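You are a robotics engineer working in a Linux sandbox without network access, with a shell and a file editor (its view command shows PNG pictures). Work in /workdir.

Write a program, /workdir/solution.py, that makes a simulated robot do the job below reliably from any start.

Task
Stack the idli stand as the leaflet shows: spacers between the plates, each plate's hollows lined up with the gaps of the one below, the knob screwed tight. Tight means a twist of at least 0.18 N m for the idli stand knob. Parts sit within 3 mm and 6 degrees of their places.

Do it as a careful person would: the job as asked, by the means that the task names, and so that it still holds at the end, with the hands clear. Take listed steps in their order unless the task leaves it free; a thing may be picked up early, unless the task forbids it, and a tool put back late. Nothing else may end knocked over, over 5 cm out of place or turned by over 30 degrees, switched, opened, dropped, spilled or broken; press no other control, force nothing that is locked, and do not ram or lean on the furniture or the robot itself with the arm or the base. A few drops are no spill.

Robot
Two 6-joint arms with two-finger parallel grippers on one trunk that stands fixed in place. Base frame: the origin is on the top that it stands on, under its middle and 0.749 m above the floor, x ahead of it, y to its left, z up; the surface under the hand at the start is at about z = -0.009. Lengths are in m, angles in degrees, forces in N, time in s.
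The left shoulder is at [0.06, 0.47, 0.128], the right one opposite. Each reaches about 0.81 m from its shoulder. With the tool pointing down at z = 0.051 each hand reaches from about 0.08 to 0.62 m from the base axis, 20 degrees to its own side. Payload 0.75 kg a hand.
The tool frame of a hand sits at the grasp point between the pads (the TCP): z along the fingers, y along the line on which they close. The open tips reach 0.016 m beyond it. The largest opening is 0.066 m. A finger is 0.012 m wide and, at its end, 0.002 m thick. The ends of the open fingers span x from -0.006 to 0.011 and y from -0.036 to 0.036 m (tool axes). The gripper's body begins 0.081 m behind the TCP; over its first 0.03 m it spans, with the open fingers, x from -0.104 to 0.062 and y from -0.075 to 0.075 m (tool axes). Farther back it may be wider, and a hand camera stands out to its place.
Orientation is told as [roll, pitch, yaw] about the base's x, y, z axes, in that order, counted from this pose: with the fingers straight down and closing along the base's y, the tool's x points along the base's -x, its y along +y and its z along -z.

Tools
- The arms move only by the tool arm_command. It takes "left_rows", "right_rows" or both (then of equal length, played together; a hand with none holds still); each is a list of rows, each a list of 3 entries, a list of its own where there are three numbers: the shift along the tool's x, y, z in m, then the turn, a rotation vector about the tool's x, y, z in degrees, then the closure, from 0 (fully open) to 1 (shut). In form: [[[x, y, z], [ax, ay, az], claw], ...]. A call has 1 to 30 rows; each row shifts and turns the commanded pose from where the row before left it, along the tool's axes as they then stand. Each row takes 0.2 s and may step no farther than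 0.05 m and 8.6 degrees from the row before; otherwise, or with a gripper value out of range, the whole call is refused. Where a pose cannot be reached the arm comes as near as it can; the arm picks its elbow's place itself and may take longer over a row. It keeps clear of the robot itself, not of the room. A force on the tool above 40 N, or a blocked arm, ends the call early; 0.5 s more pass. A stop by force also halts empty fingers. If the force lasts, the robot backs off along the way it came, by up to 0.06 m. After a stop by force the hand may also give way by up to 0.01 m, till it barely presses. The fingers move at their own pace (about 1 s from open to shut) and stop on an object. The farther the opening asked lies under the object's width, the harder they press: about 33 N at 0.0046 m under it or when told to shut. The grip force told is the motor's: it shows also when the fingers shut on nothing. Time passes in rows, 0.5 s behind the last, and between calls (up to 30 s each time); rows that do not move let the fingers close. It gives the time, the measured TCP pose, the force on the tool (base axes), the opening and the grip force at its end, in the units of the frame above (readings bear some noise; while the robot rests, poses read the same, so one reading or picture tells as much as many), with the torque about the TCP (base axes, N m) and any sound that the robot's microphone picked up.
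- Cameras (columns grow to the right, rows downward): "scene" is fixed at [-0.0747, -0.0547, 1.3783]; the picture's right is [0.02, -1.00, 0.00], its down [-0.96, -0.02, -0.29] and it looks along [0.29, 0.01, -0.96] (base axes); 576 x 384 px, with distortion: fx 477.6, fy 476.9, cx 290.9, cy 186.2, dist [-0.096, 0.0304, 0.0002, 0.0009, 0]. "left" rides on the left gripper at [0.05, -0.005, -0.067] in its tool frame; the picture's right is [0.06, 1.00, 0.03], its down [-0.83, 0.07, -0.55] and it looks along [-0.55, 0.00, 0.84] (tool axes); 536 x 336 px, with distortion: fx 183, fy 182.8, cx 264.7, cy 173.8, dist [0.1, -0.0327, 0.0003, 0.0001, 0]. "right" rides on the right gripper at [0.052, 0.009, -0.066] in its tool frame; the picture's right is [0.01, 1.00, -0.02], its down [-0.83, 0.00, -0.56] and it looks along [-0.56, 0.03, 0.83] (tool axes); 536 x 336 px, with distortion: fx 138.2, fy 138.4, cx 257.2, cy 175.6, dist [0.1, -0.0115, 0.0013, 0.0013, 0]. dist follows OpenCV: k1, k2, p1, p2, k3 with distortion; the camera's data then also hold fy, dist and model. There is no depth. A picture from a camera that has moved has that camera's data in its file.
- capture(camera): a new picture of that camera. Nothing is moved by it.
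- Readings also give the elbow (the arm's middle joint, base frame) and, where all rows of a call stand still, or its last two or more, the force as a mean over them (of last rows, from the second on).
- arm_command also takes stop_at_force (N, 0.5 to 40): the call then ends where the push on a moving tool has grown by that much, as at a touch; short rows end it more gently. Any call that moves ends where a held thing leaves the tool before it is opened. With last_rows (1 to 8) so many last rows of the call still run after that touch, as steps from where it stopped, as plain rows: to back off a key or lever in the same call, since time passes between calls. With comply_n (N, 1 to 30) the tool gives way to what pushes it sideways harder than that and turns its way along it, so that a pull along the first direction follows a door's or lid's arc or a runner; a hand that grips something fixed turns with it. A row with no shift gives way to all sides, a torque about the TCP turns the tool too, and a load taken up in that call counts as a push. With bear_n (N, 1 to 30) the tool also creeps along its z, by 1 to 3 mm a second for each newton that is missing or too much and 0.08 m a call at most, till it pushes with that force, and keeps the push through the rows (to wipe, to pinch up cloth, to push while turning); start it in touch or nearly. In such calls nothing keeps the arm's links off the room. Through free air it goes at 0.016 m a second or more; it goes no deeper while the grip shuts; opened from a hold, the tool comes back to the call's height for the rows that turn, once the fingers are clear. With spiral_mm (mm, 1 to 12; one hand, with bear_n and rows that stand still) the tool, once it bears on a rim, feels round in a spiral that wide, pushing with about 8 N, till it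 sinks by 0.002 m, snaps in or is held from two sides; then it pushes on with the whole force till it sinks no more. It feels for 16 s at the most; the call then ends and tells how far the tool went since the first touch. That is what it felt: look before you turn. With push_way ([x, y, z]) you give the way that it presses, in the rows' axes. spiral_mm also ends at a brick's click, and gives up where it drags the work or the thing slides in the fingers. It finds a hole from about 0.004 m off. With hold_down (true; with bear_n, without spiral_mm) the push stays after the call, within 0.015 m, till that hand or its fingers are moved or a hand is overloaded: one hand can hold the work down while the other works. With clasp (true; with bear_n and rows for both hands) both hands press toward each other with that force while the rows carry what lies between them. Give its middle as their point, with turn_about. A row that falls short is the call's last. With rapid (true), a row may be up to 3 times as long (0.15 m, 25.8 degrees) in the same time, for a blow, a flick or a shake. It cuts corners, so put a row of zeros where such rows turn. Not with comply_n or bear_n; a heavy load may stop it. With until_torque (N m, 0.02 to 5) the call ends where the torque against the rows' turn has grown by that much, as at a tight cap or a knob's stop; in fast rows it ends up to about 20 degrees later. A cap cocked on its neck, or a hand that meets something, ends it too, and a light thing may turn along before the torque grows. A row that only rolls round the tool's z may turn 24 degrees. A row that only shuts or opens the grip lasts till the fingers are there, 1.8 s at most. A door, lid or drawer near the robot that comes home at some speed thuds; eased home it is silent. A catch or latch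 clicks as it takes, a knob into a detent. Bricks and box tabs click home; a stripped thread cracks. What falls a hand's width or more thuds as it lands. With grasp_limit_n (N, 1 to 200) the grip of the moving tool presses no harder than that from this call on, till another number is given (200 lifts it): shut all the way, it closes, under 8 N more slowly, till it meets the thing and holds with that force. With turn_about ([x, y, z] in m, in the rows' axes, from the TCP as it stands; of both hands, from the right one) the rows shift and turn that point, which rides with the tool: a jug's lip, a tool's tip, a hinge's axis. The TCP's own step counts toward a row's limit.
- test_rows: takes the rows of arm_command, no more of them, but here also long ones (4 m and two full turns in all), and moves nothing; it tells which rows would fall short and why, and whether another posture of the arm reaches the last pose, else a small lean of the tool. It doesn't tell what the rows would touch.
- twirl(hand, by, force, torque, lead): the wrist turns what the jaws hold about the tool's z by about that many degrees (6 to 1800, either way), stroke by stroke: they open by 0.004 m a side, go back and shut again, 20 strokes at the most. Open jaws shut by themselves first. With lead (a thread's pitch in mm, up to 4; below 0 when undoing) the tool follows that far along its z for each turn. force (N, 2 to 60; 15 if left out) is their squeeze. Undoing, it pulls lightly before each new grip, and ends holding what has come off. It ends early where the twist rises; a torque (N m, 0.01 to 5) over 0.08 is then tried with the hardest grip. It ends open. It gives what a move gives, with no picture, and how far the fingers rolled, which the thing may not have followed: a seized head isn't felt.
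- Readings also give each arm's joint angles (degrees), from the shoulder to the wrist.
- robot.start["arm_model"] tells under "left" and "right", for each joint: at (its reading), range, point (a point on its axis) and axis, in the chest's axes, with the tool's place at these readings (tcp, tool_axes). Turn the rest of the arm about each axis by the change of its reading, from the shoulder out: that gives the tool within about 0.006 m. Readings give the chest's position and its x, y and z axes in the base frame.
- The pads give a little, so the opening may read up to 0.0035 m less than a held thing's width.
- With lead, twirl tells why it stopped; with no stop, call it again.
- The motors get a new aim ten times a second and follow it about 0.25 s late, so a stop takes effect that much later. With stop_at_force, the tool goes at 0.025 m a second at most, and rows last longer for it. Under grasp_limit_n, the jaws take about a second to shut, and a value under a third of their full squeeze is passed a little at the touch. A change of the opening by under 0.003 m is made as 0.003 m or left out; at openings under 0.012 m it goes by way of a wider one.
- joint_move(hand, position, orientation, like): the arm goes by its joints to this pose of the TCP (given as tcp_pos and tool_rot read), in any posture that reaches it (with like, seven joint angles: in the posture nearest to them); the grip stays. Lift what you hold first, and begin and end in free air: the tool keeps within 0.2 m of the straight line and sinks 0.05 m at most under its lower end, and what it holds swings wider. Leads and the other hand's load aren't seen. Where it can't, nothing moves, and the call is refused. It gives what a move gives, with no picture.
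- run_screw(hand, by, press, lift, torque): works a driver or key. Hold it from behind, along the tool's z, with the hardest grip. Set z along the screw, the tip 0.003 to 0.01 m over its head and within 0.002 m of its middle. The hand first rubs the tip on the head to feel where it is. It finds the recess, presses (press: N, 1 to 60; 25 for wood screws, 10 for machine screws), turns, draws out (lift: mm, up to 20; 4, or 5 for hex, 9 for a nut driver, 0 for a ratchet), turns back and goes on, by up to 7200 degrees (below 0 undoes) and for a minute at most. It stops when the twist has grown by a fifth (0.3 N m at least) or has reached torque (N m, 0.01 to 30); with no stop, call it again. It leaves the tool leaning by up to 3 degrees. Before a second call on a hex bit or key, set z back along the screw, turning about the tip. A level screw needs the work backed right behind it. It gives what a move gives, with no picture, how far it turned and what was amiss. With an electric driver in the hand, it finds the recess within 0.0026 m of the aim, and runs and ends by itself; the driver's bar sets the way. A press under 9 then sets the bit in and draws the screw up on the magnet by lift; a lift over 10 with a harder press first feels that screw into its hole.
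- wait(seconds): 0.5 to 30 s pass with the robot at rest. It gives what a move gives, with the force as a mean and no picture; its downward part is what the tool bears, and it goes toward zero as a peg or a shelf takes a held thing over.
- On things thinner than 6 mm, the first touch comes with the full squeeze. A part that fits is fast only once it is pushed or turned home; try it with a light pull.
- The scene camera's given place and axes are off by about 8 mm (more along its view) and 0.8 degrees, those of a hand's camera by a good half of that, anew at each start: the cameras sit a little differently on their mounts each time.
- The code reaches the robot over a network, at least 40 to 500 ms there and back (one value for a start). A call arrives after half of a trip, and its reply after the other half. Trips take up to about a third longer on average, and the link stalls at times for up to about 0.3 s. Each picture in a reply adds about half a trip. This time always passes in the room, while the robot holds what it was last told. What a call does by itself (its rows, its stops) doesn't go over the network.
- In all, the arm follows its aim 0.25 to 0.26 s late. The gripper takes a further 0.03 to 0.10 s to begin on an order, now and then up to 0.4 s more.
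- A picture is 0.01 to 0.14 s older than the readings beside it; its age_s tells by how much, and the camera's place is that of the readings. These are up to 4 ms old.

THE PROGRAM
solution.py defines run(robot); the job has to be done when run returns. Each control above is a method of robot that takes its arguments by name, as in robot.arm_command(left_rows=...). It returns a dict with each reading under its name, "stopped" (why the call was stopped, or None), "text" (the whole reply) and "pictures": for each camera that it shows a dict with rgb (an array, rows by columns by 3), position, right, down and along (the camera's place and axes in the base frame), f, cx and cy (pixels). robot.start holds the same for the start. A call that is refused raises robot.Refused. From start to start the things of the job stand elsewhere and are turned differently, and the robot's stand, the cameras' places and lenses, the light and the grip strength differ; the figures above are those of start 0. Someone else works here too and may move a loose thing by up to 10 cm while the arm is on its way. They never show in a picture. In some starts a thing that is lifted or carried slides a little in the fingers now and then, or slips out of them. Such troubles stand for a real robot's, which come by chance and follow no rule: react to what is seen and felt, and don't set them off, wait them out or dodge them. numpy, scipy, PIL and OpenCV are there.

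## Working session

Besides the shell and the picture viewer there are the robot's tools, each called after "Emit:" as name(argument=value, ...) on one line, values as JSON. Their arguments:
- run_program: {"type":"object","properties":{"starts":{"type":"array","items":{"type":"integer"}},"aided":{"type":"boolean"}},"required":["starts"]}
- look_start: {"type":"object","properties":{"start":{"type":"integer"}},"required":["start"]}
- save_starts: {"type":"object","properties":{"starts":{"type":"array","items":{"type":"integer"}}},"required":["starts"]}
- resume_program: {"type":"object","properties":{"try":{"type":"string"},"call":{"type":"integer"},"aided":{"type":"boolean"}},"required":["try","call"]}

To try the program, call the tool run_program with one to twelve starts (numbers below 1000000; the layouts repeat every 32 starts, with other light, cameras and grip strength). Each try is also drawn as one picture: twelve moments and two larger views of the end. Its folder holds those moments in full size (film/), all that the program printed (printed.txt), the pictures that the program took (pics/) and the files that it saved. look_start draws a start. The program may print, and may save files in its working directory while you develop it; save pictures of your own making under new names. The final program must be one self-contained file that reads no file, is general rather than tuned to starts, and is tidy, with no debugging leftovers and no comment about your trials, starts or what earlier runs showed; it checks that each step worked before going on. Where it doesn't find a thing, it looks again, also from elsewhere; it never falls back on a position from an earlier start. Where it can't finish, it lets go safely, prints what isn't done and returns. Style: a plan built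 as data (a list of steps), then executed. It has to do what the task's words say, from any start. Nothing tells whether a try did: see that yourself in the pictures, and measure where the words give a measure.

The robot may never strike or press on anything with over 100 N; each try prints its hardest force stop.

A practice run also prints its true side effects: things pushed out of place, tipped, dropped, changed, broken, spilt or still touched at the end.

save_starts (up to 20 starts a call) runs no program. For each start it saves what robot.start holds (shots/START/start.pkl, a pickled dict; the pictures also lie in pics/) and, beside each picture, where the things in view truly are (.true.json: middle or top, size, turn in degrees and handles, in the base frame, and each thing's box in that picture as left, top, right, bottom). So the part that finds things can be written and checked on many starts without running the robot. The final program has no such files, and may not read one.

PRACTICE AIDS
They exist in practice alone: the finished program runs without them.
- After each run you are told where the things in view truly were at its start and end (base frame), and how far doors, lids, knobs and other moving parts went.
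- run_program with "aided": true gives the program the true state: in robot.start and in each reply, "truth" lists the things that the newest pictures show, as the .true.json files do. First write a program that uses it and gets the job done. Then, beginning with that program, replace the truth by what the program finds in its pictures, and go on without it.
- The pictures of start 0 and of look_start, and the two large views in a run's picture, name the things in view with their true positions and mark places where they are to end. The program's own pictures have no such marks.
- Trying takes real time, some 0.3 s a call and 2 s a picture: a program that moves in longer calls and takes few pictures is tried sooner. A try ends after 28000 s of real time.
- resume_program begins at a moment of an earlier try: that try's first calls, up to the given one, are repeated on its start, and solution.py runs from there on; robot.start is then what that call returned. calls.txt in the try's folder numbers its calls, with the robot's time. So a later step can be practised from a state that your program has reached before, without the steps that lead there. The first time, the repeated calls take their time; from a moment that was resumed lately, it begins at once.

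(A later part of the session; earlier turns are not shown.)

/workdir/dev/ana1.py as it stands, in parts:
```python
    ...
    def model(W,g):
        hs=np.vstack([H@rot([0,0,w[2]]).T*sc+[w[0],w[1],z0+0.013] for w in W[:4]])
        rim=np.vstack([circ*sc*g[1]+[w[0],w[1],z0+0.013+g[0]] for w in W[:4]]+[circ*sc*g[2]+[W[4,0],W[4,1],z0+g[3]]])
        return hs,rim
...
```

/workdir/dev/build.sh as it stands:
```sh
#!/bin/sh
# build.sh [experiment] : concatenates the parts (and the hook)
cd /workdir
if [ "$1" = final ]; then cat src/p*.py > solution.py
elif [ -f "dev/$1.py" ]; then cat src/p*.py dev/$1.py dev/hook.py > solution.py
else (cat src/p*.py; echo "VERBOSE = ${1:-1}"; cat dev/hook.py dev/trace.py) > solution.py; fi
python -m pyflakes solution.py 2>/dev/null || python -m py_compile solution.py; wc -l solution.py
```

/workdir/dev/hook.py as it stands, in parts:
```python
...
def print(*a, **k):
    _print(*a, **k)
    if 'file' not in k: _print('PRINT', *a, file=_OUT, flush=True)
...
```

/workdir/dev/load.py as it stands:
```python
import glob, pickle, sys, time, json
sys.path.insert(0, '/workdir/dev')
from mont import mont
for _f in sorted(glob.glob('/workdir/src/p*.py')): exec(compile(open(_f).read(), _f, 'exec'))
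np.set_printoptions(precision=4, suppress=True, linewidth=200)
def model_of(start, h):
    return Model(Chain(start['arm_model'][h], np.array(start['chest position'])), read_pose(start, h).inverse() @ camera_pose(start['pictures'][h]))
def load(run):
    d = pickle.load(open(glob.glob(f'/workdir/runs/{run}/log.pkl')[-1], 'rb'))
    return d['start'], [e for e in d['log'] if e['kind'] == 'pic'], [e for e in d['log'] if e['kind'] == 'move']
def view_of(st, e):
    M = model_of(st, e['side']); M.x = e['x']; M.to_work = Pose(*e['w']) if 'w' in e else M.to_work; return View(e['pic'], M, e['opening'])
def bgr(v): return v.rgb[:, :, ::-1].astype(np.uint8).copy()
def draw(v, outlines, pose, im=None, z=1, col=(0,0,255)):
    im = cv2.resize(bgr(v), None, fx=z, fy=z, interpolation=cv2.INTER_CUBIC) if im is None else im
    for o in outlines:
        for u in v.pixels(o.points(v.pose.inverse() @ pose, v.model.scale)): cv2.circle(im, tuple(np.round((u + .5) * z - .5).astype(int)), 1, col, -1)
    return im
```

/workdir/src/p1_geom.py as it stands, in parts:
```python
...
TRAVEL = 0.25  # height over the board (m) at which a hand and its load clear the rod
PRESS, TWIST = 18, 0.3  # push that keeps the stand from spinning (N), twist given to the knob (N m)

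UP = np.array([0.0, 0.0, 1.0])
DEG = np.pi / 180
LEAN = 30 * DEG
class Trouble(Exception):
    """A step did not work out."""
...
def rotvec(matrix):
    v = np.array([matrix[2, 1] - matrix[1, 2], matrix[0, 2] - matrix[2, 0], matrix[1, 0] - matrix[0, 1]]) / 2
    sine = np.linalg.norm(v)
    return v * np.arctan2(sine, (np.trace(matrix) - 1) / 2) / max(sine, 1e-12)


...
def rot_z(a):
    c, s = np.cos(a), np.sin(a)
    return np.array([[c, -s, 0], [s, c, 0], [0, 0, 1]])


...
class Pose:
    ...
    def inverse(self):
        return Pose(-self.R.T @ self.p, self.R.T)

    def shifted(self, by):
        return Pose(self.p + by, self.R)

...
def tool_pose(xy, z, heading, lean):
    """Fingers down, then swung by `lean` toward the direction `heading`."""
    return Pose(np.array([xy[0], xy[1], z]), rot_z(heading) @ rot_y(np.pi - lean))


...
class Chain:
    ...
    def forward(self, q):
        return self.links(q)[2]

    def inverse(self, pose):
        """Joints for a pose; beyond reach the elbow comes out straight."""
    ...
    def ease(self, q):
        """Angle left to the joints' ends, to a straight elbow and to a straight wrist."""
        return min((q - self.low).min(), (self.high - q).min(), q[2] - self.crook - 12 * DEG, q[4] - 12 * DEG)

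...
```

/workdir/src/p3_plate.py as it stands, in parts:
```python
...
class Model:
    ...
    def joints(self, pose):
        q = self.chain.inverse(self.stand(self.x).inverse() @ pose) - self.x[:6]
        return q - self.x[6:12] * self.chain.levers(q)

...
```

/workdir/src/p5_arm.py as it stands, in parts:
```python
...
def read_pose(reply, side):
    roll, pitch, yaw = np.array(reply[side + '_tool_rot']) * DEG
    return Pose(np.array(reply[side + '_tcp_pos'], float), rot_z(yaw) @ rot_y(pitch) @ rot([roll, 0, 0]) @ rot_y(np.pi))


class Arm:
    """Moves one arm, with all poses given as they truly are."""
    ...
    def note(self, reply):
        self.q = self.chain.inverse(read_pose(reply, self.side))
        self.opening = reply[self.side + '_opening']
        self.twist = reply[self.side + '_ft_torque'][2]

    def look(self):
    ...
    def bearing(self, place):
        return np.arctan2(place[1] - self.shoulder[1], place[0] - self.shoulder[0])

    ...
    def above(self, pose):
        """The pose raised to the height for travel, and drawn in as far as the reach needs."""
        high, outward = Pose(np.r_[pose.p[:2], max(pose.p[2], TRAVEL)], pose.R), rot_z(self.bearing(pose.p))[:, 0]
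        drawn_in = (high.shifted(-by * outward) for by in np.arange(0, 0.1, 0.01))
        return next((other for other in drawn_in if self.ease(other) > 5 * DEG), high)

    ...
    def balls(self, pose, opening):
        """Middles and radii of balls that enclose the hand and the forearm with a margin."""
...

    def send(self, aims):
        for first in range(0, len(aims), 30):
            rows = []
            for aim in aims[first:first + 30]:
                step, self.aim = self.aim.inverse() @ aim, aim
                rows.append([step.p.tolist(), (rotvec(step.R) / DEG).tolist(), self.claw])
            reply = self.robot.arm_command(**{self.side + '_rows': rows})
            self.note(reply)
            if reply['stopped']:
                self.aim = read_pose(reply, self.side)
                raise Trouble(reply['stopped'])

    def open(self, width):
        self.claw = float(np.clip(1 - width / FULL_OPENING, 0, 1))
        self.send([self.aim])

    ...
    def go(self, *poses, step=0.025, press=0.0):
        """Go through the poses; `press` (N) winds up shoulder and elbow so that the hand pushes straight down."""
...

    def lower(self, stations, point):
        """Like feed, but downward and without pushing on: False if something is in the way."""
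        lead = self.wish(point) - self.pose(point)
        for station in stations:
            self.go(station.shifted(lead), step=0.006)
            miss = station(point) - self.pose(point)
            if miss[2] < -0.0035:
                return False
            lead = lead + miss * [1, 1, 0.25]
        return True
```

```bash
cd /workdir && cat > /tmp/a.py <<'E'
exec(open('/workdir/dev/load.py').read())
for run,(a,b) in (('016_start50',(240,277)),('016_start35',(110,165))):
  st,P,M=load(run)
  for m in M:
    if a<m['r']['t']<b:
        p=read_pose(m['r'],m['side']); print(m['r']['t'], m['by'].split('/')[-4:-2], 'yaw',m['r'][m['side']+'_tool_rot'], 'err(base)', (rotvec(p.R@m['aim'][1].T)/DEG).round(1), m['r'][m['side']+'_joint angles'][4:])
  print()
E
python /tmp/a.py | awk 'NR%2==0' | cut -c1-150; grep -v "^      m" runs/016_start35/trace.txt | cut -c1-200 | sed -n 42,56p; tail -45 runs/016_start35/trace.txt | head -30| cut -c1-160
```

```text
241.3 ['pick', 'feed'] yaw [-4.1, -30.8, 37.7] err(base) [-0.1 -0.5  0.3] [-28.0, 35.6, 44.7]
242.9 ['pick', 'feed'] yaw [-4.1, -30.7, 37.5] err(base) [-0.2 -0.4  0.1] [-28.1, 35.6, 44.9]
245.9 ['add', 'pick'] yaw [-5.0, -28.6, 37.5] err(base) [-2.   0.9 -0. ] [-24.2, 42.0, 40.4]
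251.1 ['thread', 'feed'] yaw [-4.4, -26.9, 71.3] err(base) [-0.3 -0.3 -0.1] [6.9, 58.0, -23.9]
252.9 ['thread', 'feed'] yaw [-4.6, -26.9, 71.4] err(base) [-0.4 -0.5 -0.1] [6.5, 56.0, -23.3]
254.5 ['thread', 'feed'] yaw [-4.6, -26.9, 71.4] err(base) [-0.4 -0.5 -0.2] [6.5, 54.9, -23.3]
256.1 ['thread', 'lower'] yaw [-4.6, -26.9, 71.3] err(base) [-0.4 -0.5 -0.3] [6.5, 54.1, -23.3]
257.9 ['thread', 'lower'] yaw [-4.3, -27.1, 71.5] err(base) [-0.1 -0.3 -0. ] [7.3, 53.3, -24.0]
259.6 ['thread', 'lower'] yaw [-4.3, -27.0, 71.8] err(base) [-0.2 -0.3  0.3] [7.7, 52.7, -24.9]
261.2 ['thread', 'lower'] yaw [-4.3, -27.1, 71.8] err(base) [-0.1 -0.3  0.2] [7.7, 51.9, -25.0]
263.0 ['thread', 'lower'] yaw [-4.2, -27.1, 71.8] err(base) [-0.1 -0.3  0.2] [8.0, 49.9, -25.4]
265.0 ['thread', 'lower'] yaw [-4.0, -27.2, 71.4] err(base) [ 0.  -0.2 -0.3] [8.6, 45.8, -26.0]
267.1 ['thread', 'lower'] yaw [-4.2, -27.2, 71.6] err(base) [-0.1 -0.4 -0.3] [9.4, 41.2, -27.2]
269.2 ['thread', 'lower'] yaw [-4.2, -27.2, 71.9] err(base) [-0.1 -0.4 -0.2] [10.4, 36.7, -28.5]
271.2 ['thread', 'lower'] yaw [-3.9, -27.3, 71.6] err(base) [-0.  -0.2 -0.5] [12.0, 32.5, -30.2]
272.8 ['thread', 'lower'] yaw [-3.9, -27.3, 72.0] err(base) [-0.  -0.3 -0.2] [12.4, 31.9, -30.9]
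276.1 ['add', 'release'] yaw [-4.4, -26.1, 71.6] err(base) [-1.1  0.4  0.3] [6.9, 53.4, -24.2]
117.0 ['sight_rod', 'travel'] yaw [-0.5, -30.1, 61.8] err(base) [ 0.5 -0.2 -0.1] [4.4, 59.3, -9.9]
120.2 ['add', 'sight_rod'] yaw [-0.7, -29.3, 62.2] err(base) [-0.2  0.1  0.2] [-1.9, 59.1, 2.6]
126.3 ['pick', 'feed'] yaw [-0.1, -29.9, 23.8] err(base) [ 0.7 -0.   0.7] [-17.1, 32.5, 30.4]
129.5 ['pick', 'feed'] yaw [-0.2, -29.8, 23.6] err(base) [0.6 0.  0.4] [-19.7, 28.1, 33.4]
132.0 ['pick', 'feed'] yaw [-0.1, -29.9, 23.2] err(base) [ 0.7 -0.   0.1] [-20.5, 27.4, 34.7]
134.3 ['add', 'pick'] yaw [-0.2, -30.2, 23.0] err(base) [ 0.7 -0.3 -0.1] [-21.9, 26.8, 36.5]
140.4 ['thread', 'travel'] yaw [0.3, -30.2, 61.7] err(base) [ 0.5 -0.2  0. ] [2.0, 61.8, -3.6]
143.4 ['thread', 'feed'] yaw [0.0, -29.0, 61.7] err(base) [ 0.5 -0.1  0.3] [1.6, 60.4, -3.4]
145.5 ['thread', 'feed'] yaw [0.0, -29.0, 61.3] err(base) [ 0.5 -0.1 -0.1] [1.5, 59.1, -3.1]
147.4 ['thread', 'lower'] yaw [0.0, -28.9, 61.3] err(base) [ 0.4 -0.1 -0.1] [1.4, 58.7, -3.0]
149.3 ['thread', 'lower'] yaw [0.0, -29.1, 61.3] err(base) [ 0.5 -0.2 -0.1] [1.4, 57.9, -2.9]
151.3 ['thread', 'lower'] yaw [0.0, -28.9, 61.3] err(base) [ 0.4 -0.1 -0.1] [1.4, 57.0, -2.9]
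153.2 ['thread', 'lower'] yaw [0.0, -29.1, 61.3] err(base) [ 0.5 -0.2 -0.1] [1.4, 56.4, -2.9]
155.2 ['thread', 'lower'] yaw [0.0, -29.0, 61.3] err(base) [ 0.5 -0.1 -0.1] [1.4, 55.5, -2.9]
157.5 ['thread', 'lower'] yaw [0.1, -29.0, 61.1] err(base) [ 0.5 -0.  -0.2] [1.5, 52.0, -2.9]
159.9 ['thread', 'lower'] yaw [-0.1, -28.9, 61.5] err(base) [ 0.3 -0.1  0.1] [1.5, 48.0, -3.3]
162.3 ['thread', 'lower'] yaw [-0.2, -28.9, 61.4] err(base) [ 0.3 -0.2 -0. ] [1.5, 44.0, -3.4]
164.7 ['thread', 'lower'] yaw [-0.2, -29.0, 61.5] err(base) [ 0.4 -0.2  0.1] [1.6, 40.2, -3.6]
   [pic 30 pick call 67]
  < fit_outlines <[ 110.2 -151.2   23.8] y-128.4 t0.1> d[ 0.1 -0.3 -0.1] [1.  0.8 0.8]
  < fit_outlines <[ 110.2 -151.2   23.8] y-128.5 t0.2> d[ 0.1 -0.2 -0. ] [1.  0.8 0.8 0.9 0.8 1.  1. ]
> thread (0.958, 1.571) t 136.5
   [pic 31 sight_held call 74]
  < fit_outlines <[ -0.4   1.6 230. ] y-89.8 t1.5> d[-0.4  0.4  0.4] [1.  0.7 0.6]
  < fit_outlines <[ -0.5   1.4 230.1] y-89.5 t1.9> d[-0.5  0.3  0.5] [1.  0.7 0.6 0.9 0.7 0.9 1. ]
  < sight_held [1.2786 0.6219 8.8532] TRUE pl[323 -22 230]-174/2 fo[323 -23 100]-84/0
> line_up () t 176.3
   [pic 32 sight_top_plate call 106]
  < fit_outlines <[-1.  -0.5 52. ] y0.0 t0.1> d[ 0.  -0.5 -0.8] [1.]
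  < fit_outlines <[-0.9 -0.6 52.3] y-3.3 t0.1> d[ 0.1 -0.6 -0.5] [1.  0.8 0.9 1.  0.9]
  < sight_top_plate <[-0.9 -0.6 52.3] y-3.3 t0.1> want z 52.8 TRUE pl[323 -24  52]-178/0 fo[323 -23 100]-84/0
PRINT yaw error -3.3
> add (spacer) t 178.3
  < sight_held [1.8382 0.1312 9.4406] TRUE pl[324 -21  52]-178/0 pl[324 -20 231]48/2 sp[325 -22  71]74/0 fo[324 -22 100]-84/0
      m l thread/feed/go 297.2 [ -1.4   3.9 226.3] lead [-2.  -1.2 -5.4] F [1.3, -1.6, 2.6] M 0.09 op 0.0211  
      m l thread/feed/go 298.2 [ -1.8   4.4 219.8] lead [-2.7 -1.7 -3.6] F [2.1, -2.4, 1.7] M 0.03 op 0.0211  
      m l thread/feed/go 299.2 [ -1.8   4.2 219.4] lead [-3.4 -2.1 -4.3] F [1.7, -1.8, 2.6] M 0.0 op 0.0211  
      m l thread/feed/go 300.1 [ -2.8   3.5 217.3] lead [-3.1 -1.7 -4.9] F [1.5, -1.9, 2.1] M -0.02 op 0.0211  
      m l thread/feed/go 301.1 [ -3.4   3.1 213.5] lead [-2.3 -1.  -3.7] F [1.6, -1.5, 2.5] M -0.01 op 0.0211  
      m l thread/feed/go 302.1 [ -3.5   3.4 213.4] lead [-1.3 -0.5 -2.4] F [0.4, 0.5, 0.0] M 0.0 op 0.0211  
      m l thread/feed/go 303.1 [ -3.5   4.  213. ] lead [-0.3 -0.6 -0.7] F [-2.1, 2.9, -2.5] M 0.0 op 0.0211  
      m l thread/feed/go 304.2 [ -3.9   4.8 212.5] lead [ 1.1 -1.6  1.5] F [-4.1, 8.8, -4.1] M -0.01 op 0.0211  
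      m l thread/feed/go 305.2 [ -4.2   3.9 214. ] lead [ 2.7 -1.7  2.2] F [-5.1, 8.4, -4.9] M 0.02 op 0.0211  
      m l thread/feed/go 306.1 [ -4.1   3.3 215.8] lead [ 4.4 -1.2  1.2] F [-5.5, 8.6, -4.3] M 0.06 op 0.0208  
      m l thread/feed/go 307.1 [ -2.    3.7 215.3] lead [ 4.  -1.1  0.7] F [-4.1, 5.9, -2.5] M 0.08 op 0.0208  
      m l thread/lower/go 308.1 [ -1.2   2.7 215.6] lead [ 2.7 -0.  -2.2] F [-0.4, 0.9, 0.2] M 0.03 op 0.0208  
      m l thread/lower/go 309.1 [ -1.1   2.4 211.5] lead [ 1.3  1.4 -0.8] F [1.2, -3.5, 1.3] M 0.01 op 0.0208  
      m l thread/lower/go 310.1 [ -1.6   3.3 207. ] lead [0.5 1.9 1.6] F [3.5, -6.6, 0.9] M -0.06 op 0.0208  
      m l thread/lower/go 311.1 [ -1.6   3.7 203.9] lead [-0.4  2.   3.1] F [4.0, -5.4, 2.9] M -0.09 op 0.0208  
      m l thread/lower/go 312.1 [ -1.5   3.7 202. ] lead [-1.3  2.1  3.7] F [3.4, -6.9, 2.2] M -0.06 op 0.0208  
      m l thread/lower/go 313.3 [ -1.5   3.7 200.5] lead [-2.3  2.1  3.9] F [4.9, -7.6, 3.6] M -0.06 op 0.0208  
      m l thread/lower/go 314.3 [ -1.9   3.7 198.8] lead [-2.8  2.2  4.2] F [4.3, -8.8, 2.4] M -0.01 op 0.0208  
      m l thread/lower/go 315.2 [ -2.    3.7 197.3] lead [-3.3  2.3  4.2] F [4.3, -6.2, 1.4] M -0.05 op 0.0208  
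      m l thread/lower/go 316.4 [ -2.2   3.7 194.9] lead [-3.6  2.3  4.9] F [5.0, -7.7, 2.0] M -0.02 op 0.0208  
      m l thread/lower/go 317.6 [ -2.7   4.5 186.2] lead [-3.4  1.5  6.9] F [5.9, -10.2, 2.1] M -0.08 op 0.0208  
      m l thread/lower/go 318.8 [ -2.4   3.8 179.5] lead [-3.4  1.4  3.4] F [4.5, -7.1, 1.8] M -0.04 op 0.0208  
      m l thread/lower/go 320.0 [ -2.9   4.1 169.3] lead [-3.   1.   2.5] F [3.9, -6.7, 1.2] M -0.04 op 0.0208  
      m l thread/lower/go 321.2 [ -3.    4.1 163.6] lead [-2.4  0.8 -3. ] F [2.5, -2.9, 2.0] M -0.07 op 0.0208  
! TROUBLE in thread the plate did not get down to its seat
PRINT e "solution.py", line 1269, in run
    _run(robot)
    ~~~~^^^^^^^
  File "solution.py", line 1233, in run
```

```bash
cd /workdir && cat > dev/e10.py <<'E'
def run(robot):
    arm = Arm(robot, 'right'); arm.model.x[:] = 0; arm.model.x[21] = 1
    def test(*poses):
        rows, a = [], arm.aim
        for p in poses:
            s, a = a.inverse() @ p, p
            rows.append([s.p.tolist(), (rotvec(s.R) / DEG).tolist(), 0.42])
        return robot.test_rows(right_rows=rows)
    for k, z in enumerate((0.1, 0.01)):
        p = tool_pose((0.182, -0.314), z, 105 * DEG, LEAN)
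        r = test(arm.above(p), p); print({k: v for k, v in r.items()})
    for off in (-80, -50, -20, 0, 20, 50, 80):
        line = []
        for ang in (0, 30, 45, 60, 80):
            for reach in np.arange(0.32, 0.1, -0.01):
                p = tool_pose(arm.chain.shoulder + reach * rot_z(ang * DEG)[:, 0], 0.015, (ang + off) * DEG, LEAN)
                r = test(arm.above(p), p)
                if 'short' in r['text'] or 'meet' in r['text']: break
            line.append('%.2f%s(%.0f)' % (reach, 'B' if 'body' in r['text'] else '', arm.ease(p) / DEG))
        print(off, line)
E
sh dev/build.sh e10
```

```text
1292 solution.py
```

Emit:
run_program(starts=[50], aided=true)

```text
start 50: the program ran to its end; ended at 54 s after 486 calls; force stops 0; side effects: none; picture: runs/017_start50/film.png
truly, at the start (base frame, m): idli plate middle [0.249, 0.13, 0.014], turned 116.0 degrees; steel spacer middle [0.208, -0.023, 0.009], turned 12.0 degrees; idli plate middle [0.388, -0.339, 0.014], turned -55.0 degrees; steel spacer middle [0.207, -0.091, 0.009], turned 141.0 degrees; idli plate middle [0.369, -0.016, 0.014], turned -79.0 degrees; steel spacer middle [0.184, -0.307, 0.009], turned -38.0 degrees; idli plate middle [0.254, -0.494, 0.014], turned 4.0 degrees; idli stand knob middle [0.191, -0.353, 0.015], turned 55.0 degrees; idli stand foot middle [0.274, -0.186, 0.09], turned -88.0 degrees; blue work board middle [0.312, -0.184, 0.0], turned -88.0 degrees; idli stand leaflet middle [0.586, -0.176, 0.122], turned -88.0 degrees
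truly, at the end (base frame, m): idli plate middle [0.249, 0.13, 0.014], turned 116.0 degrees; steel spacer middle [0.208, -0.023, 0.009], turned 12.0 degrees; idli plate middle [0.388, -0.339, 0.014], turned -55.0 degrees; steel spacer middle [0.207, -0.091, 0.009], turned 141.0 degrees; idli plate middle [0.369, -0.016, 0.014], turned -79.0 degrees; steel spacer middle [0.184, -0.307, 0.009], turned -38.0 degrees; idli plate middle [0.254, -0.494, 0.014], turned 4.0 degrees; idli stand knob middle [0.191, -0.353, 0.015], turned 55.0 degrees; idli stand foot middle [0.274, -0.186, 0.09], turned -88.0 degrees; blue work board middle [0.312, -0.184, 0.0], turned -88.0 degrees; idli stand leaflet middle [0.586, -0.176, 0.122], turned -88.0 degrees
rees; no clear posture reaches the last pose from here; it does with the tool turned by [-14.0, -4.0, 0.0] degrees about the base axes)", 'right hand would fall short': "row 2 (row 2: the arm would meet the robot's body; short by 0.016 m and 0.0 degrees; no clear posture reaches the last pose from here; it does with the tool turned by [-14.0, -4.0, 0.0] degrees about the base axes)", 'truth': [{'name': 'idli plate', 'centre': [0.249, 0.13, 0.014], 'size': [0.158, 0.158, 0.024], 'yaw': 116.0, 'tilt': 0, 'foot_top_z': [0.003, 0.026]}, {'name': 'steel spacer', 'centre': [0.208, -0.023, 0.009], 'size': [0.022, 0.022, 0.013], 'yaw': 12.0, 'tilt': 0, 'foot_top_z': [0.003, 0.016]}, {'name': 'idli plate', 'centre': [0.388, -0.339, 0.014], 'size': [0.158, 0.158, 0.024], 'yaw': -55.0, 'tilt': 0, 'foot_top_z': [0.003, 0.026]}, {'name': 'steel spacer', 'centre': [0.207, -0.091, 0.009], 'size': [0.022, 0.022, 0.013], 'yaw': 141.0, 'tilt': 0, 'foot_top_z': [0.003, 0.016]}, {'name': 'idli plate', 'centre': [0.369, -0.016, 0.014], 'size': [0.158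, 0.158, 0.024], 'yaw': -79.0, 'tilt': 0, 'foot_top_z': [0.003, 0.026]}, {'name': 'steel spacer', 'centre': [0.184, -0.307, 0.009], 'size': [0.022, 0.022, 0.013], 'yaw': -38.0, 'tilt': 0, 'foot_top_z': [0.003, 0.016]}, {'name': 'idli plate', 'centre': [0.254, -0.494, 0.014], 'size': [0.158, 0.158, 0.024], 'yaw': 4.0, 'tilt': 0, 'foot_top_z': [0.003, 0.026]}, {'name': 'idli stand knob', 'centre': [0.191, -0.353, 0.015], 'size': [0.032, 0.032, 0.025], 'yaw': 55.0, 'tilt': 0, 'foot_top_z': [0.003, 0.027]}, {'name': 'idli stand foot', 'centre': [0.274, -0.186, 0.09], 'size': [0.113, 0.113, 0.175], 'yaw': -88.0, 'tilt': 0, 'foot_top_z': [0.003, 0.178]}, {'name': 'blue work board', 'centre': [0.312, -0.184, 0.0], 'size': [0.755, 0.283, 0.018], 'yaw': -88.0, 'tilt': 0, 'foot_top_z': [-0.009, 0.009]}, {'name': 'idli stand leaflet', 'centre': [0.586, -0.176, 0.122], 'size': [0.412, 0.189, 0.261], 'yaw': -88.0, 'tilt': 0, 'foot_top_z': [-0.009, 0.252]}], 'pictures': {}}
-80 ['0.18B(25)', '0.19B(27)', '0.18B(25)', '0.17B(24)', '0.18B(25)']
-50 ['0.19B(17)', '0.20B(19)', '0.20B(19)', '0.20B(19)', '0.19B(17)']
-20 ['0.19B(9)', '0.20B(10)', '0.19B(9)', '0.18B(8)', '0.19B(9)']
0 ['0.20B(-3)', '0.20B(-3)', '0.20B(-3)', '0.20B(-3)', '0.19B(-1)']
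20 ['0.20B(10)', '0.20B(10)', '0.20B(10)', '0.20B(10)', '0.19B(9)']
50 ['0.19B(17)', '0.20B(19)', '0.20B(19)', '0.19B(17)', '0.19B(17)']
80 ['0.19B(27)', '0.18B(25)', '0.19B(27)', '0.19B(27)', '0.18B(25)']
```

```bash
cd /workdir && cat > dev/e10.py <<'E'
def run(robot):
    arm = Arm(robot, 'right'); arm.model.x[:] = 0; arm.model.x[21] = 1
    def test(*poses):
        rows, a = [], arm.aim
        for p in poses:
            s, a = a.inverse() @ p, p
            rows.append([s.p.tolist(), (rotvec(s.R) / DEG).tolist(), 0.42])
        return robot.test_rows(right_rows=rows).get('right hand would fall short')
    out = []
    for z in (0.015, 0.06, 0.15):
      for lean in (30, 15, 0, -15):
        line = []
        for off in (-110, -80, -50, -20, 0, 35, 65):
            lo, hi, why = 0.05, 0.3, ''
            for _ in range(7):
                reach = (lo + hi) / 2
                p = tool_pose(arm.chain.shoulder + reach * rot_z(20 * DEG)[:, 0], z, (20 + off) * DEG, lean * DEG)
                r = test(p.shifted([0.12, 0.04, 0.05]), p)
                if r: lo, why = reach, r
                else: hi = reach
            p = tool_pose(arm.chain.shoulder + hi * rot_z(20 * DEG)[:, 0], z, (20 + off) * DEG, lean * DEG)
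            m, rr = arm.balls(p, 0.038); m, rr = m[:-8], rr[:-8]
            d = np.maximum(np.linalg.norm(m[:, :2] - arm.chain.shoulder[:2], axis=1) - 0.08, m[:, 2] - 0.15) - rr
            line.append('%.3f%s(%.0f,%.0f)' % (hi, 'B' if 'body' in why else '', arm.ease(p) / DEG, d.min() * 1000))
            if 'body' not in why: out.append(why[13:70])
        print(z, lean, ' '.join(line))
    print(set(out))
E
sh dev/build.sh e10; python - <<'E'
import json,glob,numpy as np
for s in range(32):
    T=json.load(open(glob.glob(f'/workdir/shots/{s}/pics/*scene.true.json')[0]))
    T=T if isinstance(T,list) else T['things']
    o=[(t['name'].split()[-1][:2],round(float(np.hypot(t['centre'][0]-.06,t['centre'][1]+.47)),3)) for t in T]
    o=[x for x in o if x[1]<0.225]
    if o: print(s,o,end='; ')
E
```

```text
1299 solution.py
6 [('pl', 0.214)]; 8 [('pl', 0.194), ('kn', 0.218)]; 9 [('pl', 0.209)]; 10 [('pl', 0.22)]; 18 [('sp', 0.205), ('pl', 0.195), ('kn', 0.176)]; 19 [('pl', 0.197), ('kn', 0.203)]; 22 [('pl', 0.221)]; 23 [('pl', 0.222)]; 25 [('pl', 0.208)]; 29 [('kn', 0.215)]; 
```

Emit:
run_program(starts=[50], aided=true)

```text
start 50: the program ran to its end; ended at 66 s after 588 calls; force stops 0; side effects: none; picture: runs/018_start50/film.png
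truly, at the start (base frame, m): idli plate middle [0.249, 0.13, 0.014], turned 116.0 degrees; steel spacer middle [0.208, -0.023, 0.009], turned 12.0 degrees; idli plate middle [0.388, -0.339, 0.014], turned -55.0 degrees; steel spacer middle [0.207, -0.091, 0.009], turned 141.0 degrees; idli plate middle [0.369, -0.016, 0.014], turned -79.0 degrees; steel spacer middle [0.184, -0.307, 0.009], turned -38.0 degrees; idli plate middle [0.254, -0.494, 0.014], turned 4.0 degrees; idli stand knob middle [0.191, -0.353, 0.015], turned 55.0 degrees; idli stand foot middle [0.274, -0.186, 0.09], turned -88.0 degrees; blue work board middle [0.312, -0.184, 0.0], turned -88.0 degrees; idli stand leaflet middle [0.586, -0.176, 0.122], turned -88.0 degrees
truly, at the end (base frame, m): idli plate middle [0.249, 0.13, 0.014], turned 116.0 degrees; steel spacer middle [0.208, -0.023, 0.009], turned 12.0 degrees; idli plate middle [0.388, -0.339, 0.014], turned -55.0 degrees; steel spacer middle [0.207, -0.091, 0.009], turned 141.0 degrees; idli plate middle [0.369, -0.016, 0.014], turned -79.0 degrees; steel spacer middle [0.184, -0.307, 0.009], turned -38.0 degrees; idli plate middle [0.254, -0.494, 0.014], turned 4.0 degrees; idli stand knob middle [0.191, -0.353, 0.015], turned 55.0 degrees; idli stand foot middle [0.274, -0.186, 0.09], turned -88.0 degrees; blue work board middle [0.312, -0.184, 0.0], turned -88.0 degrees; idli stand leaflet middle [0.586, -0.176, 0.122], turned -88.0 degrees
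0.015 30 0.163B(23,9) 0.191B(27,22) 0.202B(19,-7) 0.200B(10,-6) 0.206B(-4,-4) 0.196B(14,-23) 0.195B(23,10)
0.015 15 0.169B(27,2) 0.187B(26,18) 0.181B(20,-17) 0.187B(17,9) 0.193B(16,23) 0.175B(17,-19) 0.187B(23,3)
0.015 0 0.173B(24,-2) 0.173B(24,5) 0.169B(23,-6) 0.140B(18,-2) 0.132B(17,-14) 0.163B(22,2) 0.175B(24,-2)
0.015 -15 0.181B(23,4) 0.171B(26,3) 0.154B(27,-2) 0.128B(24,3) 0.118B(23,-8) 0.150B(27,13) 0.171B(28,4)
0.06 30 0.157B(28,3) 0.171B(27,3) 0.173B(19,-26) 0.157B(11,-26) 0.154B(9,-35) 0.171B(15,-26) 0.173B(23,-9)
0.06 15 0.159B(30,-7) 0.167B(27,-1) 0.161B(22,-28) 0.136B(16,-25) 0.128B(15,-37) 0.157B(20,-23) 0.167B(25,-14)
0.06 0 0.161B(27,-13) 0.163B(27,-5) 0.154B(26,-15) 0.128B(22,-14) 0.122B(21,-23) 0.150B(25,-10) 0.163B(27,-14)
0.06 -15 0.165B(25,-11) 0.161B(29,-6) 0.146B(30,-6) 0.124B(28,-1) 0.120B(28,-6) 0.144B(31,8) 0.159B(30,-6)
0.15 30 0.066B(22,-20) 0.097B(28,-12) 0.099B(27,-9) 0.107B(25,-3) 0.073B(-5,-13) 0.109B(26,-3) 0.093B(26,-14)
0.15 15 0.060B(26,-20) 0.083B(31,-20) 0.087B(30,-14) 0.073B(29,-17) 0.052(25,-20) 0.073B(29,-20) 0.073B(29,-20)
0.15 0 0.056B(29,-18) 0.060B(30,-18) 0.058B(30,-18) 0.054B(29,-18) 0.052(28,-18) 0.052(28,-18) 0.060B(30,-18)
0.15 -15 0.071B(28,-18) 0.068B(27,-18) 0.056B(25,-18) 0.052(25,-18) 0.052(25,-18) 0.052(25,-18) 0.064B(27,-18)
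{''}
```

```bash
cd /workdir
python - <<'E'
import re
p='/workdir/src/p5_arm.py'; s=open(p).read()
s=s.replace("""        self.twist = reply[self.side + '_ft_torque'][2]
""","""        self.push, self.twist = reply[self.side + '_wrist_force'][2], reply[self.side + '_ft_torque'][2]
""")
a=s.index("    def send(self, aims):"); b=s.index("    def open(self, width):")
s=s[:a]+'''    def rows(self, aims):
        steps = [last.inverse() @ aim for last, aim in zip([self.aim] + aims, aims)]
        return {self.side + '_rows': [[step.p.tolist(), (rotvec(step.R) / DEG).tolist(), self.claw] for step in steps]}

    def reaches(self, pose):
        """Whether the robot agrees that the hand gets there, with some room toward its own shoulder."""
        beyond = pose.shifted(-0.007 * (UP + rot_z(self.bearing(pose.p))[:, 0]))
        path = self.line(self.above(self.wish), self.above(pose), 0.1)[-28:] + [beyond]
        reply = self.robot.test_rows(**self.rows([self.chain.forward(self.model.joints(other)) for other in path]))
        return 'fall short' not in reply['text']

    def send(self, aims):
        for first in range(0, len(aims), 30):
            reply = self.robot.arm_command(**self.rows(aims[first:first + 30]))
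            self.aim = aims[first:first + 30][-1]
            self.note(reply)
            if reply['stopped'] or 'out of reach' in reply['text']:
                self.aim = read_pose(reply, self.side)
                raise Trouble(reply['stopped'] or 'the %s hand cannot get there' % self.side)

'''+s[b:]
a=s.index("    def lower(self")
s=s[:a]+'''    def lower(self, pose, point, step):
        """Go straight down to the pose, or till something is in the way; gives the height that is left."""
        while True:
            lead, miss = self.wish(point) - self.pose(point), pose(point) - self.pose(point)
            if miss[2] > -0.0005 or self.push > TOUCH or lead[2] < -0.016:
                return -miss[2]
            lead = np.r_[np.clip(lead + miss, -0.005, 0.005)[:2], lead[2] + np.clip(miss[2], -step, -0.001) - miss[2]]
            self.go(pose.shifted(lead * [0, 0, 1] + (lead - miss) * [1, 1, 0]), step=0.006)


'''
open(p,'w').write(s)
p='/workdir/src/p1_geom.py'; s=open(p).read()
s=s.replace("PRESS, TWIST =","TOUCH = 7  # downward push (N) that the joints' friction alone does not explain\nPRESS, TWIST =")
open(p,'w').write(s)
E
cat > /tmp/a.py <<'E'
exec(open('/workdir/dev/load.py').read())
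for run in sorted(glob.glob('/workdir/runs/01[156]_*')):
    try: st,P,M=load(run.split('/')[-1])
    except Exception as e: continue
    F=np.array([m['r'][m['side']+'_wrist_force'][2] for m in M])
    print(run[-11:],len(F),np.percentile(F,[0,5,50,90,97,100]).round(1))
E
python /tmp/a.py
```

```text
011_start18 272 [-6.2 -3.8  2.2  3.7  5.3 11.3]
011_start29 160 [-5.  -3.3  2.4  3.8  5.8  7.4]
/011_start8 277 [-7.  -3.9  2.2  3.7  7.3 19. ]
015_start32 42 [-6.1 -4.7  0.4  3.2  3.8  4.6]
015_start33 42 [-7.4 -5.  -0.4  3.2  3.9  4.2]
015_start34 42 [-6.  -4.3  0.4  3.3  3.7  3.8]
015_start35 42 [-6.5 -5.3  0.2  3.3  4.4  4.5]
015_start36 42 [-6.3 -5.8  1.1  3.4  4.   4.1]
015_start37 42 [-6.7 -5.7  0.5  3.6  3.9  4.6]
015_start38 42 [-7.  -5.7  1.   3.2  3.8  4.7]
015_start39 42 [-5.2 -4.9  0.2  3.3  3.5  3.6]
015_start40 42 [-7.2 -5.8  0.8  3.3  4.6  4.8]
015_start41 42 [-5.5 -4.9  0.1  2.6  2.9  3.4]
015_start42 42 [-6.1 -5.2  0.2  3.1  3.3  3.6]
015_start43 42 [-5.7 -5.4 -0.1  3.5  3.9  4.1]
016_start35 173 [-6.8 -4.6  2.1  3.3  4.   6.5]
016_start50 189 [-6.1 -4.1  2.1  3.2  4.   9.2]
```

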